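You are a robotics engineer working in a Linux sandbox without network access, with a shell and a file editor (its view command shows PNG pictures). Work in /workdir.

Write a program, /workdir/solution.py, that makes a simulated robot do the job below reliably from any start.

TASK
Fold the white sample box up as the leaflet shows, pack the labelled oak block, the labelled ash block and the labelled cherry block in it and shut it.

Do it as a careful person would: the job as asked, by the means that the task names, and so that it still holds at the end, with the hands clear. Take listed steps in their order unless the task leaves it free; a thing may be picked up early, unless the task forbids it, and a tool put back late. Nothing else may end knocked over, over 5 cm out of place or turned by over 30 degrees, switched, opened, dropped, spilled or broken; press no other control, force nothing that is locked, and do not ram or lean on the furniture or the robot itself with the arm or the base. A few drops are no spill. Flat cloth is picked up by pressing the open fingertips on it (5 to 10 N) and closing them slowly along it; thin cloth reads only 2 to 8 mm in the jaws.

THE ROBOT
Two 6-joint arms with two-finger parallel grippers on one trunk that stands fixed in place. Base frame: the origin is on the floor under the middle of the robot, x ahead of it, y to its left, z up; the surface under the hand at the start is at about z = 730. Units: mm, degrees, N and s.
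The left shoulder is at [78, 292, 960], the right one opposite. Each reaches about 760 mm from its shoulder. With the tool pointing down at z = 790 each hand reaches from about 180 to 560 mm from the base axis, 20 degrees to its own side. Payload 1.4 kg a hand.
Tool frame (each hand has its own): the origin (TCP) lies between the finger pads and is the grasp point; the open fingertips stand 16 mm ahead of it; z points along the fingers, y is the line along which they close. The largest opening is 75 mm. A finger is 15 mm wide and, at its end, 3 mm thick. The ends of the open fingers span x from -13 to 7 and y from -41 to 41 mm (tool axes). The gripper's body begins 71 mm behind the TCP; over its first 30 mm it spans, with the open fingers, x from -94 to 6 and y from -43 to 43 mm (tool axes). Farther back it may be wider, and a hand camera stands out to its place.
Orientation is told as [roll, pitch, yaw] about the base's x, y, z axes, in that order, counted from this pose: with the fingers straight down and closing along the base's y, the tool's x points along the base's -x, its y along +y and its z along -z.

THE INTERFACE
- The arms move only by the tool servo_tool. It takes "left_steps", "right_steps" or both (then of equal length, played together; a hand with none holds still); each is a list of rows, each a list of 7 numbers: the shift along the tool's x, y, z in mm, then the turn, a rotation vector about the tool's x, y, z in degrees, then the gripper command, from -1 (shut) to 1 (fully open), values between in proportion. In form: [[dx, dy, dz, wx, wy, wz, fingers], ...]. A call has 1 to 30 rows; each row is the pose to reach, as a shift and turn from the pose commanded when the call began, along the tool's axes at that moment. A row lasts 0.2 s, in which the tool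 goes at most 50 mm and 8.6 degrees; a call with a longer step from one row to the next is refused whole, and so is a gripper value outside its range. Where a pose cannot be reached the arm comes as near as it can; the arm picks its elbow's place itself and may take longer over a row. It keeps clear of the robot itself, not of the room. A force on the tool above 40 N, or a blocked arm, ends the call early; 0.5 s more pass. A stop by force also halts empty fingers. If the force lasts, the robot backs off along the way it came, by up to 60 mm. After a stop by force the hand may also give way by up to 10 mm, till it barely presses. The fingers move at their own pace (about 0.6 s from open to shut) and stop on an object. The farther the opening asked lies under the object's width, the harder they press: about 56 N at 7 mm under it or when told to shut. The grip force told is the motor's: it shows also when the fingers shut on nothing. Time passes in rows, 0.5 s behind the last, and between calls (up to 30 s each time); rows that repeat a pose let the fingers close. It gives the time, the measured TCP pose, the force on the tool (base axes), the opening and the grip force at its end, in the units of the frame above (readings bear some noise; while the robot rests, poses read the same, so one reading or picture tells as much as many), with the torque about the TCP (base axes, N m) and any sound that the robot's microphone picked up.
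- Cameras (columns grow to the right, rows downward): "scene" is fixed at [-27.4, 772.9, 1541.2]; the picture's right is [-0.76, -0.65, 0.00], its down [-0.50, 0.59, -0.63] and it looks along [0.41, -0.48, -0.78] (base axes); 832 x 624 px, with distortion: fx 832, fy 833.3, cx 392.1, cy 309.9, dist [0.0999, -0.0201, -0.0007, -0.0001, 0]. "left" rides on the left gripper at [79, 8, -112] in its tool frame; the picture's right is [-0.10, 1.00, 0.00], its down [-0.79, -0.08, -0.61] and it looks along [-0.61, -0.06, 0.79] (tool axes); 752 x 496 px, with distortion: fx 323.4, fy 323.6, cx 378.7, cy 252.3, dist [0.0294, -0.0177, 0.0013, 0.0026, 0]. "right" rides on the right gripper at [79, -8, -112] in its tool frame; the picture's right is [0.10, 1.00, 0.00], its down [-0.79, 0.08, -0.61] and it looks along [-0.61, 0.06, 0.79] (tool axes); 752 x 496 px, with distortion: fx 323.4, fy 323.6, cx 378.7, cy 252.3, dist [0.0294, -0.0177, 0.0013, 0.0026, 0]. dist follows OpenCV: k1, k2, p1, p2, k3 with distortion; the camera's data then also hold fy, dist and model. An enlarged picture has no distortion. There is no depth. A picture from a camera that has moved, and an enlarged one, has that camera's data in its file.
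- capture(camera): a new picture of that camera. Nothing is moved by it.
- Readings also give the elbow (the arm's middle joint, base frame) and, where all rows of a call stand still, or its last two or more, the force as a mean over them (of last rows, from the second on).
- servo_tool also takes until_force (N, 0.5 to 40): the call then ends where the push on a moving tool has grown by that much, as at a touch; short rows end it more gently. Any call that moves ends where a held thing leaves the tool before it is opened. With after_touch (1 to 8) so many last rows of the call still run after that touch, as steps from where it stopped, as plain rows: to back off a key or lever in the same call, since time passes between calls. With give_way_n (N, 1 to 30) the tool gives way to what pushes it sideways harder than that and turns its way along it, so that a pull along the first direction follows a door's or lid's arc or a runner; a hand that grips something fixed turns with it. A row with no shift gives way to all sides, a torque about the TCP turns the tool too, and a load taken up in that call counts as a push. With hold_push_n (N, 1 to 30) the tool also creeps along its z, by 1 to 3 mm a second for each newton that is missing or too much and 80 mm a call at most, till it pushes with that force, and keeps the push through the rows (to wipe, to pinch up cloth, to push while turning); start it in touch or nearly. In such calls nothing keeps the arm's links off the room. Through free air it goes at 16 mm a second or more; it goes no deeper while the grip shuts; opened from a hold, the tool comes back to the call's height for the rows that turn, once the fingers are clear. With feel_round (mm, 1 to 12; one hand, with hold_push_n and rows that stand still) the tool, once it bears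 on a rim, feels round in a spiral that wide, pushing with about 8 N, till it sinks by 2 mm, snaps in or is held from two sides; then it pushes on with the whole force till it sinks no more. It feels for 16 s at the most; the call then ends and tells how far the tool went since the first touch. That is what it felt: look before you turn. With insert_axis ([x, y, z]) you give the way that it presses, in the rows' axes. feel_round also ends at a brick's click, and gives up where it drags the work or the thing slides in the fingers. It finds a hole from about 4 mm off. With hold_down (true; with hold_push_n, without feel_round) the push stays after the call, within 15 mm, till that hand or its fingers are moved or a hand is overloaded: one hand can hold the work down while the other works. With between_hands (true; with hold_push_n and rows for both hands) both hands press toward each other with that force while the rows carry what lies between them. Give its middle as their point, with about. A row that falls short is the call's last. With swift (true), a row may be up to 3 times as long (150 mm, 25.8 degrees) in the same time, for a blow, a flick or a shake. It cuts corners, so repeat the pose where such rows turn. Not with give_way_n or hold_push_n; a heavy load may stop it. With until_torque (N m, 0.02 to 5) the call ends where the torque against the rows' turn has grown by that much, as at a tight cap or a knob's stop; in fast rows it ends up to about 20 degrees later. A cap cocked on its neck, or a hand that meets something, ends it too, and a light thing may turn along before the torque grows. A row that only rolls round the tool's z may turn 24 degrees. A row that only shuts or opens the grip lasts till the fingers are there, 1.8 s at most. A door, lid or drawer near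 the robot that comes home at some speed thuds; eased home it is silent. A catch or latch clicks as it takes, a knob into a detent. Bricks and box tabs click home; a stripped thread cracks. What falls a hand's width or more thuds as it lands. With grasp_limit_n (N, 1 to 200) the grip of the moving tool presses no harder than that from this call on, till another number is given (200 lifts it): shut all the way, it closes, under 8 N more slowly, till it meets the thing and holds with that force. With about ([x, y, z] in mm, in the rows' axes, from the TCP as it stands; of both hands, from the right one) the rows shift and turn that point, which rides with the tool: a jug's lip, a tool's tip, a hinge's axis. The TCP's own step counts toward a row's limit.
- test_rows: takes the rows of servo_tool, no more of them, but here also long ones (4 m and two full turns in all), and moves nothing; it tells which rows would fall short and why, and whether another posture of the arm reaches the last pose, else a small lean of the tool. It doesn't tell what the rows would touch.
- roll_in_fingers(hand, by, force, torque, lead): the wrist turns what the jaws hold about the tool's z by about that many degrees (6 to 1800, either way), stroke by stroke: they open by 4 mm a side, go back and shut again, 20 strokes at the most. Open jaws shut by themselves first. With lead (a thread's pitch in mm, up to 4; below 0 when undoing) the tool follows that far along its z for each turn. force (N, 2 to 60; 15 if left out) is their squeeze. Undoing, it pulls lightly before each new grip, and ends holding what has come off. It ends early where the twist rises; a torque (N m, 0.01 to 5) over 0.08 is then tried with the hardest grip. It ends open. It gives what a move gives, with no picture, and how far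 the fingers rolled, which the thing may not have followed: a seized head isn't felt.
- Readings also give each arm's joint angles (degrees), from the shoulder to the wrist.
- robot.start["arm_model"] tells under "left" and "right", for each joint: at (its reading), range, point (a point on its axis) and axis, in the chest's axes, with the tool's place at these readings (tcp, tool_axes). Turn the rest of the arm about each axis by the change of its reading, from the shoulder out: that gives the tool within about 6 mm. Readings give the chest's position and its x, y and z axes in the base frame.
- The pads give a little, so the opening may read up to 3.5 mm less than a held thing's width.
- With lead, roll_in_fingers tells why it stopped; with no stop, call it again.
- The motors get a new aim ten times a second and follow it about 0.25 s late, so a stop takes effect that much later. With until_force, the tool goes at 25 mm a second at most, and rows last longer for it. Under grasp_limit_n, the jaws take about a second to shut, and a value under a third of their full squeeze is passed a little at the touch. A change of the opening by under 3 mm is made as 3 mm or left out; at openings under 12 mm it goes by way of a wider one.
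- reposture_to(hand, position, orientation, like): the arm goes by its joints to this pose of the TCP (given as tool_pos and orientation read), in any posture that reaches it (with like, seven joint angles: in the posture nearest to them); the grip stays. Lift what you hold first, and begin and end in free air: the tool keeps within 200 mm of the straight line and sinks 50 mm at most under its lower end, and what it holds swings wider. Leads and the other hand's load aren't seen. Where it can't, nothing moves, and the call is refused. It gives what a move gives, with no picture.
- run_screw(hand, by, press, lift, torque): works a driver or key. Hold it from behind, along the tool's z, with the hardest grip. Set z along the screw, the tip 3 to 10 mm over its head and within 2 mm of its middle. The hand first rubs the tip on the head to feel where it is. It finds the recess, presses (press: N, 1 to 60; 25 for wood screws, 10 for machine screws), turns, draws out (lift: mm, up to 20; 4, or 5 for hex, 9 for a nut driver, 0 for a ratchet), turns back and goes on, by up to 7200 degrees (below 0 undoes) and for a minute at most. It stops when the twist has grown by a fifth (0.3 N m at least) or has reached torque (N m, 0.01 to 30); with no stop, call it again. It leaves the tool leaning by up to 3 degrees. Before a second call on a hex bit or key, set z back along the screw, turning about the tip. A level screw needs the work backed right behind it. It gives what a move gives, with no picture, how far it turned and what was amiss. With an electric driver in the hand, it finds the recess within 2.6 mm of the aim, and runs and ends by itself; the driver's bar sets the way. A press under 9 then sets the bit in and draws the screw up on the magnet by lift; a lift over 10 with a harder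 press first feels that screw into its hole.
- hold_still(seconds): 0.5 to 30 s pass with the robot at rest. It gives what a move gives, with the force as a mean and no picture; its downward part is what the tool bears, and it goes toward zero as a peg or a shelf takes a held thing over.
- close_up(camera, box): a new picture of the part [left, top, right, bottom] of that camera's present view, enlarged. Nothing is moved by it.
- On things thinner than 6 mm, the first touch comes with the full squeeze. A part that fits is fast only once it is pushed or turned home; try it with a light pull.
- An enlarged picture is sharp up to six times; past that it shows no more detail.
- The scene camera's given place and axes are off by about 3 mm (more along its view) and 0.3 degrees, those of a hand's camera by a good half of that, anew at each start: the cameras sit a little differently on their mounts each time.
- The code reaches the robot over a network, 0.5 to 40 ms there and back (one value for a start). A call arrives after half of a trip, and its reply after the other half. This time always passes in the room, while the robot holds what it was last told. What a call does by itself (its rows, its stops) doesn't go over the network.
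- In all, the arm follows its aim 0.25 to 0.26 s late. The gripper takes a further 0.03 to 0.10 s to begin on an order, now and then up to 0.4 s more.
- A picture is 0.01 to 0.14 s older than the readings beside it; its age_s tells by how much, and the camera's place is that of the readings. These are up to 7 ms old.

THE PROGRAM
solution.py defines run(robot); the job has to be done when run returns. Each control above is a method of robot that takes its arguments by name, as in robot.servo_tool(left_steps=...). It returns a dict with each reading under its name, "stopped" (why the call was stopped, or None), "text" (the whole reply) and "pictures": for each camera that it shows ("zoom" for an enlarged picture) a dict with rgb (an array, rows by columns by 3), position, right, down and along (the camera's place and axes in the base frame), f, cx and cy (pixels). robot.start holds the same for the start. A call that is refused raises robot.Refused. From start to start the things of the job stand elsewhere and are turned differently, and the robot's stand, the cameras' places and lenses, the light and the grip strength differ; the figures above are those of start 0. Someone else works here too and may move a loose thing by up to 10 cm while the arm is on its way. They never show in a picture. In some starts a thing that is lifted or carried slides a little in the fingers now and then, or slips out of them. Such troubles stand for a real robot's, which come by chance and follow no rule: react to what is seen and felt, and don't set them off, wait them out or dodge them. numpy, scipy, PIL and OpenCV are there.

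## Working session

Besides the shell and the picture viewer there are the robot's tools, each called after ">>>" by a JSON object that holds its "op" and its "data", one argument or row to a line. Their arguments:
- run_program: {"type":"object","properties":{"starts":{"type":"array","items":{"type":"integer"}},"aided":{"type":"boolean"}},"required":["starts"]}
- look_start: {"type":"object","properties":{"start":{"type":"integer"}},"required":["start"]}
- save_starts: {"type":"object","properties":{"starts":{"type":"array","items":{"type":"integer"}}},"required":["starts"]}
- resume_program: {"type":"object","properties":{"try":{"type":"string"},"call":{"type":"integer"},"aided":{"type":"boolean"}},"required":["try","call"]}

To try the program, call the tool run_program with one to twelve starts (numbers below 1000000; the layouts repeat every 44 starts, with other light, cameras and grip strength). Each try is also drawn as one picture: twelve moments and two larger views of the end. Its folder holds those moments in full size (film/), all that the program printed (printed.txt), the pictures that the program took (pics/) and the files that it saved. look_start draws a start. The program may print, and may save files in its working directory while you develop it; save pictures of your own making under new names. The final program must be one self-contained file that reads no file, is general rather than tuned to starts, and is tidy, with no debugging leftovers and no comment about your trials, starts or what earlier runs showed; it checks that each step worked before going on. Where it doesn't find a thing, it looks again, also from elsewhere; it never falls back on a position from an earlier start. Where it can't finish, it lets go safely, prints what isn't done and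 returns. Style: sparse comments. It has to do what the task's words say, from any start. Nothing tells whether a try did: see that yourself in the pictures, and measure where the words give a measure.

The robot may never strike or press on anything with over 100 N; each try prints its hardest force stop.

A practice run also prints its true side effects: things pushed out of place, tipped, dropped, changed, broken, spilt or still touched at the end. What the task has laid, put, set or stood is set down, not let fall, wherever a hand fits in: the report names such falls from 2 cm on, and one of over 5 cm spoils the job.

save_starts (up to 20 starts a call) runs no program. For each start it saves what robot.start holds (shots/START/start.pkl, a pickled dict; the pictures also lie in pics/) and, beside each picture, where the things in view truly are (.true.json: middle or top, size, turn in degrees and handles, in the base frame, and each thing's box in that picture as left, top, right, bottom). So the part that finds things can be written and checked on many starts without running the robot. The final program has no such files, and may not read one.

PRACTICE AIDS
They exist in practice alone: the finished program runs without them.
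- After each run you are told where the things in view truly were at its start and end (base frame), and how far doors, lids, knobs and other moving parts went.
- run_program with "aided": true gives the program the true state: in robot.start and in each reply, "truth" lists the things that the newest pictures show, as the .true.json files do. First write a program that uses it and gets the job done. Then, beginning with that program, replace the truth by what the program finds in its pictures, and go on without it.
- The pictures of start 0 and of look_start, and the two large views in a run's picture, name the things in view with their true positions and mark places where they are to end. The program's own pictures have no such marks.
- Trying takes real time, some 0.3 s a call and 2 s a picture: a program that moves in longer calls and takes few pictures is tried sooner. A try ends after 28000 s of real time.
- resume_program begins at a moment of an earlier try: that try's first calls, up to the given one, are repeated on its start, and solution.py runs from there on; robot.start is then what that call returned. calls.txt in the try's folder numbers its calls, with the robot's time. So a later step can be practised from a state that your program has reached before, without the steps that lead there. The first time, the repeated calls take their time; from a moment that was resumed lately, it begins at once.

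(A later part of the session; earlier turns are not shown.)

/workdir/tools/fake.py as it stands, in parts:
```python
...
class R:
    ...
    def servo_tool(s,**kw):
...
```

View /workdir/view/a.jpg

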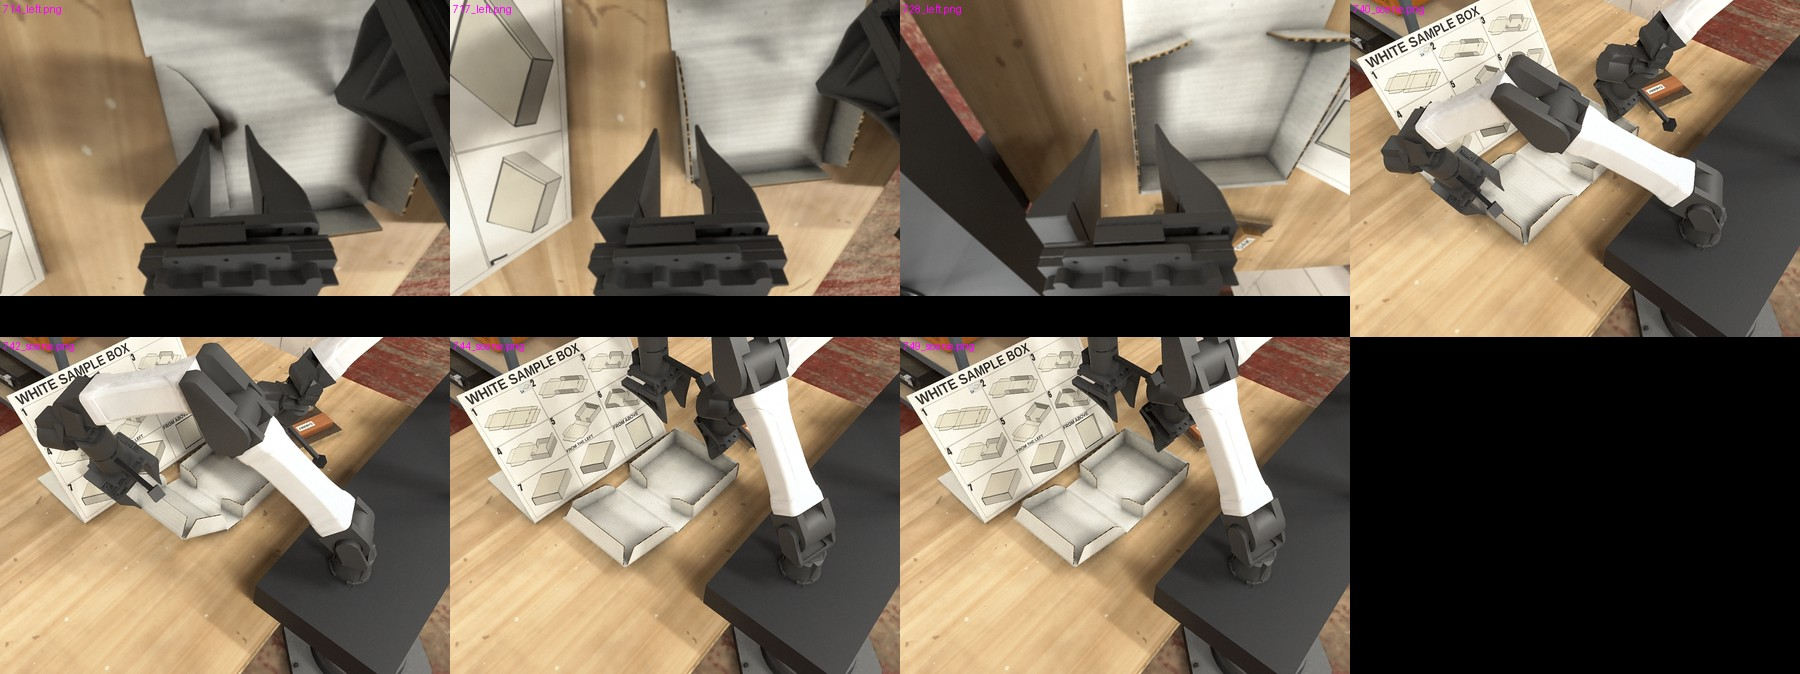

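```bash
cd /workdir; cat > solution.py <<'E'
def run(robot):
    for i in range(5):
        robot.servo_tool(left_steps=[[0,0,-k*(-1)**i,0,0,0,1] for k in range(30)])
    robot.hold_still(seconds=20)
E
```

```text
(no output)
```

>>> {"op": "run_program", "data": {
  "starts": [1,2,3,4,5,6]
}}

```text
start 1: the program ran to its end; ended at 53 s after 6 calls; force stops 0; side effects: none; picture: runs/059_start1/film.png
truly, at the start (base frame, mm): white sample box middle [307.0, 78.0, 731.0], turned -8.0 degrees; labelled oak block middle [484.0, -327.0, 751.0], turned 38.0 degrees; white sample box inside top [307.0, 80.0, 733.0], turned -8.0 degrees; labelled ash block middle [434.0, -264.0, 751.0], turned 38.0 degrees; labelled cherry block middle [385.0, -201.0, 751.0], turned 38.0 degrees; white sample box front wall middle [292.0, -31.0, 731.0], turned to -0.0 degrees (shut 90.0, open 0.0); white sample box wall top middle [288.0, -58.0, 731.0], turned to -0.0 degrees (shut 90.0, open 0.0); white sample box inner wall middle [284.0, -85.0, 731.0], turned to 0.0 degrees (shut 90.0, open 0.0); white sample box left front ear middle [172.0, -16.0, 731.0], turned to -0.0 degrees (shut 90.0, open 0.0); white sample box left side middle [187.0, 95.0, 731.0], turned to 0.0 degrees (shut 90.0, open 0.0); white sample box right front ear middle [411.0, -49.0, 731.0], turned to -0.0 degrees (shut 90.0, open 0.0); white sample box right side middle [426.0, 62.0, 731.0], turned to 0.0 degrees (shut 90.0, open 0.0); white sample box back wall middle [322.0, 188.0, 731.0], turned to -0.0 degrees (shut 90.0, open 0.0); white sample box left back ear middle [202.0, 204.0, 731.0], turned to 0.0 degrees (shut 90.0, open 0.0); order board middle [434.0, -264.0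, 736.0], turned 38.0 degrees; white sample box right back ear middle [441.0, 171.0, 731.0], turned to 0.0 degrees (shut 90.0, open 0.0)
truly, at the end (base frame, mm): white sample box middle [307.0, 78.0, 731.0], turned -8.0 degrees; labelled oak block middle [484.0, -327.0, 751.0], turned 38.0 degrees; white sample box inside top [307.0, 80.0, 733.0], turned -8.0 degrees; labelled ash block middle [434.0, -264.0, 751.0], turned 38.0 degrees; labelled cherry block middle [385.0, -201.0, 751.0], turned 38.0 degrees; white sample box front wall middle [292.0, -31.0, 731.0], turned to -0.0 degrees (shut 90.0, open 0.0); white sample box wall top middle [288.0, -58.0, 731.0], turned to -0.0 degrees (shut 90.0, open 0.0); white sample box inner wall middle [284.0, -85.0, 731.0], turned to 0.0 degrees (shut 90.0, open 0.0); white sample box left front ear middle [172.0, -16.0, 731.0], turned to -0.0 degrees (shut 90.0, open 0.0); white sample box left side middle [187.0, 95.0, 731.0], turned to 0.0 degrees (shut 90.0, open 0.0); white sample box right front ear middle [411.0, -49.0, 731.0], turned to -0.0 degrees (shut 90.0, open 0.0); white sample box right side middle [426.0, 62.0, 731.0], turned to 0.0 degrees (shut 90.0, open 0.0); white sample box back wall middle [322.0, 188.0, 731.0], turned to -0.0 degrees (shut 90.0, open 0.0); order board middle [434.0, -264.0, 736.0], turned 38.0 degrees; white sample box left back ear middle [202.0, 204.0, 731.0], turned to 0.0 degrees (shut 90.0, open 0.0); white sample box right back ear middle [441.0, 171.0, 731.0], turned to 0.0 degrees (shut 90.0, open 0.0)
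truly, parts that move: white sample box front wall turns from 90 (shut) to 0 (open) degrees: -0 at the start, -0 to -0 on the way, -0 at the end; white sample box wall top turns from 90 (shut) to 0 (open) degrees: -0 at the start, -0 to -0 on the way, -0 at the end; white sample box inner wall turns from 90 (shut) to 0 (open) degrees: 0 at the start, 0 to 0 on the way, 0 at the end; white sample box left front ear turns from 90 (shut) to 0 (open) degrees: -0 at the start, -0 to -0 on the way, -0 at the end; white sample box left side turns from 90 (shut) to 0 (open) degrees: 0 at the start, 0 to 0 on the way, 0 at the end; white sample box right front ear turns from 90 (shut) to 0 (open) degrees: -0 at the start, -0 to -0 on the way, -0 at the end; white sample box right side turns from 90 (shut) to 0 (open) degrees: 0 at the start, 0 to 0 on the way, 0 at the end; white sample box back wall turns from 90 (shut) to 0 (open) degrees: -0 at the start, -0 to -0 on the way, -0 at the end

start 2: the program ran to its end; ended at 53 s after 6 calls; force stops 0; side effects: none; picture: runs/059_start2/film.png
truly, at the start (base frame, mm): white sample box middle [312.0, 55.0, 731.0], turned 20.0 degrees; labelled oak block middle [346.0, -227.0, 751.0], turned -100.0 degrees; white sample box inside top [311.0, 57.0, 733.0], turned 20.0 degrees; labelled ash block middle [425.0, -241.0, 751.0], turned -100.0 degrees; labelled cherry block middle [504.0, -254.0, 751.0], turned -100.0 degrees; white sample box left side middle [199.0, 13.0, 731.0], turned to 0.0 degrees (shut 90.0, open 0.0); white sample box front wall middle [351.0, -49.0, 731.0], turned to -0.0 degrees (shut 90.0, open 0.0); white sample box left front ear middle [238.0, -92.0, 731.0],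 turned to -0.0 degrees (shut 90.0, open 0.0); white sample box wall top middle [360.0, -75.0, 731.0], turned to -0.0 degrees (shut 90.0, open 0.0); white sample box back wall middle [273.0, 159.0, 731.0], turned to -0.0 degrees (shut 90.0, open 0.0); white sample box left back ear middle [161.0, 116.0, 731.0], turned to 0.0 degrees (shut 90.0, open 0.0); white sample box inner wall middle [370.0, -100.0, 731.0], turned to 0.0 degrees (shut 90.0, open 0.0); order board middle [425.0, -241.0, 736.0], turned -100.0 degrees; white sample box right side middle [425.0, 97.0, 731.0], turned to 0.0 degrees (shut 90.0, open 0.0); white sample box right front ear middle [464.0, -8.0, 731.0], turned to -0.0 degrees (shut 90.0, open 0.0); white sample box right back ear middle [387.0, 200.0, 731.0], turned to 0.0 degrees (shut 90.0, open 0.0)
truly, at the end (base frame, mm): white sample box middle [312.0, 55.0, 731.0], turned 20.0 degrees; labelled oak block middle [346.0, -227.0, 751.0], turned -100.0 degrees; white sample box inside top [311.0, 57.0, 733.0], turned 20.0 degrees; labelled ash block middle [425.0, -241.0, 751.0], turned -100.0 degrees; labelled cherry block middle [504.0, -254.0, 751.0], turned -100.0 degrees; white sample box left side middle [199.0, 13.0, 731.0], turned to 0.0 degrees (shut 90.0, open 0.0); white sample box front wall middle [351.0, -49.0, 731.0], turned to -0.0 degrees (shut 90.0, open 0.0); order board middle [425.0, -241.0, 736.0], turned -100.0 degrees; white sample box left front ear middle [238.0, -92.0, 731.0], turned to -0.0 degrees (shut 90.0, open 0.0); white sample box wall top middle [360.0, -75.0, 731.0], turned to -0.0 degrees (shut 90.0, open 0.0); white sample box back wall middle [273.0, 159.0, 731.0], turned to -0.0 degrees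 (shut 90.0, open 0.0); white sample box left back ear middle [161.0, 116.0, 731.0], turned to 0.0 degrees (shut 90.0, open 0.0); white sample box inner wall middle [370.0, -100.0, 731.0], turned to 0.0 degrees (shut 90.0, open 0.0); white sample box right side middle [425.0, 97.0, 731.0], turned to 0.0 degrees (shut 90.0, open 0.0); white sample box right front ear middle [464.0, -8.0, 731.0], turned to -0.0 degrees (shut 90.0, open 0.0); white sample box right back ear middle [387.0, 200.0, 731.0], turned to 0.0 degrees (shut 90.0, open 0.0)
truly, parts that move: white sample box left side turns from 90 (shut) to 0 (open) degrees: 0 at the start, 0 to 0 on the way, 0 at the end; white sample box front wall turns from 90 (shut) to 0 (open) degrees: -0 at the start, -0 to -0 on the way, -0 at the end; white sample box left front ear turns from 90 (shut) to 0 (open) degrees: -0 at the start, -0 to -0 on the way, -0 at the end; white sample box wall top turns from 90 (shut) to 0 (open) degrees: -0 at the start, -0 to -0 on the way, -0 at the end; white sample box back wall turns from 90 (shut) to 0 (open) degrees: -0 at the start, -0 to -0 on the way, -0 at the end; white sample box left back ear turns from 90 (shut) to 0 (open) degrees: 0 at the start, 0 to 0 on the way, 0 at the end; white sample box inner wall turns from 90 (shut) to 0 (open) degrees: 0 at the start, 0 to 0 on the way, 0 at the end; white sample box right side turns from 90 (shut) to 0 (open) degrees: 0 at the start, 0 to 0 on the way, 0 at the end

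start 3: the program ran to its end; ended at 53 s after 6 calls; force stops 0; side effects: none; picture: runs/059_start3/film.png
truly, at the start (base frame, mm): white sample box middle [356.0, 238.0, 731.0], turned 0.0 degrees; labelled oak block middle [250.0, -31.0, 751.0], turned 180.0 degrees; white sample box inside top [355.0, 240.0, 733.0], turned 0.0 degrees; labelled ash block middle [250.0, -111.0, 751.0], turned 180.0 degrees; labelled cherry block middle [250.0, -191.0, 751.0], turned 180.0 degrees; order board middle [250.0, -111.0, 736.0], turned 180.0 degrees; white sample box left side middle [235.0, 237.0, 731.0], turned to 0.0 degrees (shut 90.0, open 0.0); white sample box back wall middle [355.0, 349.0, 731.0], turned to -0.0 degrees (shut 90.0, open 0.0); white sample box front wall middle [356.0, 127.0, 731.0], turned to -0.0 degrees (shut 90.0, open 0.0); white sample box inner wall middle [357.0, 73.0, 731.0], turned to 0.0 degrees (shut 90.0, open 0.0); white sample box left back ear middle [234.0, 347.0, 731.0], turned to 0.0 degrees (shut 90.0, open 0.0); white sample box left front ear middle [236.0, 125.0, 731.0], turned to -0.0 degrees (shut 90.0, open 0.0); white sample box wall top middle [357.0, 100.0, 731.0], turned to -0.0 degrees (shut 90.0, open 0.0); white sample box right side middle [476.0, 239.0, 731.0], turned to 0.0 degrees (shut 90.0, open 0.0); white sample box right back ear middle [475.0, 349.0, 731.0], turned to 0.0 degrees (shut 90.0, open 0.0); white sample box right front ear middle [477.0, 127.0, 731.0], turned to -0.0 degrees (shut 90.0, open 0.0)
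truly, at the end (base frame, mm): white sample box middle [356.0, 238.0, 731.0], turned 0.0 degrees; labelled oak block middle [250.0, -31.0, 751.0], turned 180.0 degrees; white sample box inside top [355.0, 240.0, 733.0], turned 0.0 degrees; labelled ash block middle [250.0, -111.0, 751.0], turned 180.0 degrees; labelled cherry block middle [250.0, -191.0, 751.0], turned 180.0 degrees; order board middle [250.0, -111.0, 736.0], turned 180.0 degrees; white sample box inner wall middle [357.0, 73.0, 731.0], turned to 0.0 degrees (shut 90.0, open 0.0); white sample box left side middle [235.0, 237.0, 731.0], turned to 0.0 degrees (shut 90.0, open 0.0); white sample box wall top middle [357.0, 100.0, 731.0], turned to -0.0 degrees (shut 90.0, open 0.0); white sample box back wall middle [355.0, 349.0, 731.0], turned to -0.0 degrees (shut 90.0, open 0.0); white sample box left front ear middle [236.0, 125.0, 731.0], turned to -0.0 degrees (shut 90.0, open 0.0); white sample box front wall middle [356.0, 127.0, 731.0], turned to -0.0 degrees (shut 90.0, open 0.0); white sample box left back ear middle [234.0, 347.0, 731.0], turned to 0.0 degrees (shut 90.0, open 0.0); white sample box right side middle [476.0, 239.0, 731.0], turned to 0.0 degrees (shut 90.0, open 0.0); white sample box right back ear middle [475.0, 349.0, 731.0], turned to 0.0 degrees (shut 90.0, open 0.0); white sample box right front ear middle [477.0, 127.0, 731.0], turned to -0.0 degrees (shut 90.0, open 0.0)
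truly, parts that move: white sample box left side turns from 90 (shut) to 0 (open) degrees: 0 at the start, 0 to 0 on the way, 0 at the end; white sample box back wall turns from 90 (shut) to 0 (open) degrees: -0 at the start, -0 to -0 on the way, -0 at the end; white sample box front wall turns from 90 (shut) to 0 (open) degrees: -0 at the start, -0 to -0 on the way, -0 at the end; white sample box inner wall turns from 90 (shut) to 0 (open) degrees: 0 at the start, 0 to 0 on the way, 0 at the end; white sample box left back ear turns from 90 (shut) to 0 (open) degrees: 0 at the start, 0 to 0 on the way, 0 at the end; white sample box left front ear turns from 90 (shut) to 0 (open) degrees: -0 at the start, -0 to -0 on the way, -0 at the end; white sample box wall top turns from 90 (shut) to 0 (open) degrees: -0 at the start, -0 to -0 on the way, -0 at the end; white sample box right side turns from 90 (shut) to 0 (open) degrees: 0 at the start, 0 to 0 on the way, 0 at the end

start 4: the program ran to its end; ended at 53 s after 6 calls; force stops 0; side effects: none; picture: runs/059_start4/film.png
truly, at the start (base frame, mm): white sample box middle [402.0, 246.0, 731.0], turned 16.0 degrees; labelled oak block middle [376.0, -82.0, 751.0], turned -114.0 degrees; white sample box inside top [401.0, 248.0, 733.0], turned 16.0 degrees; labelled ash block middle [449.0, -115.0, 751.0], turned -114.0 degrees; labelled cherry block middle [522.0, -148.0, 751.0], turned -114.0 degrees; white sample box left side middle [286.0, 213.0, 731.0], turned to 0.0 degrees (shut 90.0, open 0.0); white sample box left back ear middle [256.0, 319.0, 731.0], turned to 0.0 degrees (shut 90.0, open 0.0); white sample box back wall middle [372.0, 353.0, 731.0], turned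 to -0.0 degrees (shut 90.0, open 0.0); white sample box left front ear middle [316.0, 105.0, 731.0], turned to -0.0 degrees (shut 90.0, open 0.0); white sample box front wall middle [432.0, 140.0, 731.0], turned to -0.0 degrees (shut 90.0, open 0.0); white sample box wall top middle [439.0, 113.0, 731.0], turned to -0.0 degrees (shut 90.0, open 0.0); white sample box inner wall middle [447.0, 87.0, 731.0], turned to -0.0 degrees (shut 90.0, open 0.0); white sample box right side middle [518.0, 279.0, 731.0], turned to 0.0 degrees (shut 90.0, open 0.0); white sample box left lid wing middle [235.0, 427.0, 731.0], turned to 0.0 degrees (shut 90.0, open 0.0); white sample box right back ear middle [488.0, 385.0, 731.0], turned to 0.0 degrees (shut 90.0, open 0.0); white sample box lid middle [343.0, 454.0, 731.0], turned to 0.0 degrees (shut 90.0, open 0.0)
truly, at the end (base frame, mm): white sample box middle [402.0, 246.0, 731.0], turned 16.0 degrees; labelled oak block middle [376.0, -82.0, 751.0], turned -114.0 degrees; white sample box inside top [401.0, 248.0, 733.0], turned 16.0 degrees; labelled ash block middle [449.0, -115.0, 751.0], turned -114.0 degrees; labelled cherry block middle [522.0, -148.0, 751.0], turned -114.0 degrees; white sample box left side middle [286.0, 213.0, 731.0], turned to 0.0 degrees (shut 90.0, open 0.0); white sample box left back ear middle [256.0, 319.0, 731.0], turned to 0.0 degrees (shut 90.0, open 0.0); white sample box back wall middle [372.0, 353.0, 731.0], turned to -0.0 degrees (shut 90.0, open 0.0); white sample box left front ear middle [316.0, 105.0, 731.0], turned to -0.0 degrees (shut 90.0, open 0.0); white sample box front wall middle [432.0, 140.0, 731.0], turned to -0.0 degrees (shut 90.0, open 0.0); white sample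 box wall top middle [439.0, 113.0, 731.0], turned to -0.0 degrees (shut 90.0, open 0.0); white sample box inner wall middle [447.0, 87.0, 731.0], turned to -0.0 degrees (shut 90.0, open 0.0); white sample box right side middle [518.0, 279.0, 731.0], turned to 0.0 degrees (shut 90.0, open 0.0); white sample box left lid wing middle [235.0, 427.0, 731.0], turned to 0.0 degrees (shut 90.0, open 0.0); white sample box right back ear middle [488.0, 385.0, 731.0], turned to 0.0 degrees (shut 90.0, open 0.0); white sample box lid middle [343.0, 454.0, 731.0], turned to 0.0 degrees (shut 90.0, open 0.0)
truly, parts that move: white sample box left side turns from 90 (shut) to 0 (open) degrees: 0 at the start, 0 to 0 on the way, 0 at the end; white sample box left back ear turns from 90 (shut) to 0 (open) degrees: 0 at the start, 0 to 0 on the way, 0 at the end; white sample box back wall turns from 90 (shut) to 0 (open) degrees: -0 at the start, -0 to -0 on the way, -0 at the end; white sample box left front ear turns from 90 (shut) to 0 (open) degrees: -0 at the start, -0 to -0 on the way, -0 at the end; white sample box front wall turns from 90 (shut) to 0 (open) degrees: -0 at the start, -0 to -0 on the way, -0 at the end; white sample box wall top turns from 90 (shut) to 0 (open) degrees: -0 at the start, -0 to -0 on the way, -0 at the end; white sample box inner wall turns from 90 (shut) to 0 (open) degrees: -0 at the start, -0 to -0 on the way, -0 at the end; white sample box right side turns from 90 (shut) to 0 (open) degrees: 0 at the start, 0 to 0 on the way, 0 at the end

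start 5: the program ran to its end; ended at 53 s after 6 calls; force stops 0; side effects: none; picture: runs/059_start5/film.png
truly, at the start (base frame, mm): white sample box middle [422.0, 60.0, 731.0], turned 0.0 degrees; labelled oak block middle [519.0, -283.0, 751.0], turned -100.0 degrees; white sample box inside top [422.0, 61.0, 733.0], turned 0.0 degrees; labelled ash block middle [597.0, -298.0, 751.0], turned -100.0 degrees; labelled cherry block middle [676.0, -312.0, 751.0], turned -100.0 degrees; white sample box left side middle [301.0, 59.0, 731.0], turned to 0.0 degrees (shut 90.0, open 0.0); white sample box left front ear middle [302.0, -54.0, 731.0], turned to -0.0 degrees (shut 90.0, open 0.0); white sample box left back ear middle [300.0, 169.0, 731.0], turned to 0.0 degrees (shut 90.0, open 0.0); white sample box front wall middle [423.0, -51.0, 731.0], turned to -0.0 degrees (shut 90.0, open 0.0); white sample box wall top middle [423.0, -79.0, 731.0], turned to -0.0 degrees (shut 90.0, open 0.0); white sample box back wall middle [421.0, 170.0, 731.0], turned to -0.0 degrees (shut 90.0, open 0.0); white sample box inner wall middle [423.0, -105.0, 731.0], turned to -0.0 degrees (shut 90.0, open 0.0); white sample box left lid wing middle [309.0, 278.0, 731.0], turned to 0.0 degrees (shut 90.0, open 0.0); white sample box right side middle [542.0, 61.0, 731.0], turned to 0.0 degrees (shut 90.0, open 0.0); white sample box lid middle [420.0, 276.0, 731.0], turned to 0.0 degrees (shut 90.0, open 0.0); white sample box right front ear middle [543.0, -52.0, 731.0], turned to -0.0 degrees (shut 90.0, open 0.0)
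truly, at the end (base frame, mm): white sample box middle [422.0, 60.0, 731.0], turned 0.0 degrees; labelled oak block middle [519.0, -283.0, 751.0], turned -100.0 degrees; white sample box inside top [422.0, 61.0, 733.0], turned 0.0 degrees; labelled ash block middle [597.0, -298.0, 751.0], turned -100.0 degrees; labelled cherry block middle [676.0, -312.0, 751.0], turned -100.0 degrees; white sample box left side middle [301.0, 59.0, 731.0], turned to 0.0 degrees (shut 90.0, open 0.0); white sample box left front ear middle [302.0, -54.0, 731.0], turned to -0.0 degrees (shut 90.0, open 0.0); white sample box left back ear middle [300.0, 169.0, 731.0], turned to 0.0 degrees (shut 90.0, open 0.0); white sample box front wall middle [423.0, -51.0, 731.0], turned to -0.0 degrees (shut 90.0, open 0.0); white sample box wall top middle [423.0, -79.0, 731.0], turned to -0.0 degrees (shut 90.0, open 0.0); white sample box back wall middle [421.0, 170.0, 731.0], turned to -0.0 degrees (shut 90.0, open 0.0); white sample box inner wall middle [423.0, -105.0, 731.0], turned to -0.0 degrees (shut 90.0, open 0.0); white sample box left lid wing middle [309.0, 278.0, 731.0], turned to 0.0 degrees (shut 90.0, open 0.0); white sample box right side middle [542.0, 61.0, 731.0], turned to 0.0 degrees (shut 90.0, open 0.0); white sample box lid middle [420.0, 276.0, 731.0], turned to 0.0 degrees (shut 90.0, open 0.0); white sample box right front ear middle [543.0, -52.0, 731.0], turned to -0.0 degrees (shut 90.0, open 0.0)
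truly, parts that move: white sample box left side turns from 90 (shut) to 0 (open) degrees: 0 at the start, 0 to 0 on the way, 0 at the end; white sample box left front ear turns from 90 (shut) to 0 (open) degrees: -0 at the start, -0 to -0 on the way, -0 at the end; white sample box left back ear turns from 90 (shut) to 0 (open) degrees: 0 at the start, 0 to 0 on the way, 0 at the end; white sample box front wall turns from 90 (shut) to 0 (open) degrees: -0 at the start, -0 to -0 on the way, -0 at the end; white sample box wall top turns from 90 (shut) to 0 (open) degrees: -0 at the start, -0 to -0 on the way, -0 at the end; white sample box back wall turns from 90 (shut) to 0 (open) degrees: -0 at the start, -0 to -0 on the way, -0 at the end; white sample box inner wall turns from 90 (shut) to 0 (open) degrees: -0 at the start, -0 to -0 on the way, -0 at the end; white sample box left lid wing turns from 90 (shut) to 0 (open) degrees: 0 at the start, 0 to 0 on the way, 0 at the end

start 6: the program ran to its end; ended at 53 s after 6 calls; force stops 0; side effects: none; picture: runs/059_start6/film.png
truly, at the start (base frame, mm): white sample box middle [337.0, 215.0, 731.0], turned 27.0 degrees; labelled oak block middle [423.0, -101.0, 751.0], turned 118.0 degrees; white sample box inside top [336.0, 217.0, 733.0], turned 27.0 degrees; labelled ash block middle [353.0, -139.0, 751.0], turned 118.0 degrees; labelled cherry block middle [282.0, -176.0, 751.0], turned 118.0 degrees; white sample box back wall middle [287.0, 314.0, 731.0], turned to -0.0 degrees (shut 90.0, open 0.0); white sample box left side middle [229.0, 161.0, 731.0], turned to 0.0 degrees (shut 90.0, open 0.0); white sample box front wall middle [387.0, 116.0, 731.0], turned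 to -0.0 degrees (shut 90.0, open 0.0); white sample box right side middle [444.0, 270.0, 731.0], turned to 0.0 degrees (shut 90.0, open 0.0); white sample box wall top middle [399.0, 92.0, 731.0], turned to -0.0 degrees (shut 90.0, open 0.0); white sample box left back ear middle [179.0, 259.0, 731.0], turned to 0.0 degrees (shut 90.0, open 0.0); white sample box right back ear middle [394.0, 368.0, 731.0], turned to 0.0 degrees (shut 90.0, open 0.0); white sample box left front ear middle [280.0, 61.0, 731.0], turned to -0.0 degrees (shut 90.0, open 0.0); white sample box right front ear middle [495.0, 169.0, 731.0], turned to -0.0 degrees (shut 90.0, open 0.0); white sample box inner wall middle [411.0, 68.0, 731.0], turned to -0.0 degrees (shut 90.0, open 0.0); white sample box lid middle [239.0, 408.0, 731.0], turned to -0.0 degrees (shut 90.0, open 0.0)
truly, at the end (base frame, mm): white sample box middle [337.0, 215.0, 731.0], turned 27.0 degrees; labelled oak block middle [423.0, -101.0, 751.0], turned 118.0 degrees; white sample box inside top [336.0, 217.0, 733.0], turned 27.0 degrees; labelled ash block middle [353.0, -139.0, 751.0], turned 118.0 degrees; labelled cherry block middle [282.0, -176.0, 751.0], turned 118.0 degrees; white sample box back wall middle [287.0, 314.0, 731.0], turned to -0.0 degrees (shut 90.0, open 0.0); white sample box left side middle [229.0, 161.0, 731.0], turned to 0.0 degrees (shut 90.0, open 0.0); white sample box front wall middle [387.0, 116.0, 731.0], turned to -0.0 degrees (shut 90.0, open 0.0); white sample box right side middle [444.0, 270.0, 731.0], turned to 0.0 degrees (shut 90.0, open 0.0); white sample box wall top middle [399.0, 92.0, 731.0], turned to -0.0 degrees (shut 90.0, open 0.0); white sample box left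 back ear middle [179.0, 259.0, 731.0], turned to 0.0 degrees (shut 90.0, open 0.0); white sample box right back ear middle [394.0, 368.0, 731.0], turned to 0.0 degrees (shut 90.0, open 0.0); white sample box left front ear middle [280.0, 61.0, 731.0], turned to -0.0 degrees (shut 90.0, open 0.0); white sample box right front ear middle [495.0, 169.0, 731.0], turned to -0.0 degrees (shut 90.0, open 0.0); white sample box inner wall middle [411.0, 68.0, 731.0], turned to -0.0 degrees (shut 90.0, open 0.0); white sample box lid middle [239.0, 408.0, 731.0], turned to -0.0 degrees (shut 90.0, open 0.0)
truly, parts that move: white sample box back wall turns from 90 (shut) to 0 (open) degrees: -0 at the start, -0 to -0 on the way, -0 at the end; white sample box left side turns from 90 (shut) to 0 (open) degrees: 0 at the start, 0 to 0 on the way, 0 at the end; white sample box front wall turns from 90 (shut) to 0 (open) degrees: -0 at the start, -0 to -0 on the way, -0 at the end; white sample box right side turns from 90 (shut) to 0 (open) degrees: 0 at the start, 0 to 0 on the way, 0 at the end; white sample box wall top turns from 90 (shut) to 0 (open) degrees: -0 at the start, -0 to -0 on the way, -0 at the end; white sample box left back ear turns from 90 (shut) to 0 (open) degrees: 0 at the start, 0 to 0 on the way, 0 at the end; white sample box right back ear turns from 90 (shut) to 0 (open) degrees: 0 at the start, 0 to 0 on the way, 0 at the end; white sample box left front ear turns from 90 (shut) to 0 (open) degrees: -0 at the start, -0 to -0 on the way, -0 at the end
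```

```bash
cd /workdir; ls -ld --time-style=full-iso runs/* | tail -6 | awk '{print $7,$9}'
```

```text
10:28:39.433264055 runs/059_start1
10:28:42.073264182 runs/059_start2
10:28:52.537264682 runs/059_start3
10:28:52.425264677 runs/059_start4
10:28:39.157264042 runs/059_start5
10:28:38.385264005 runs/059_start6
```

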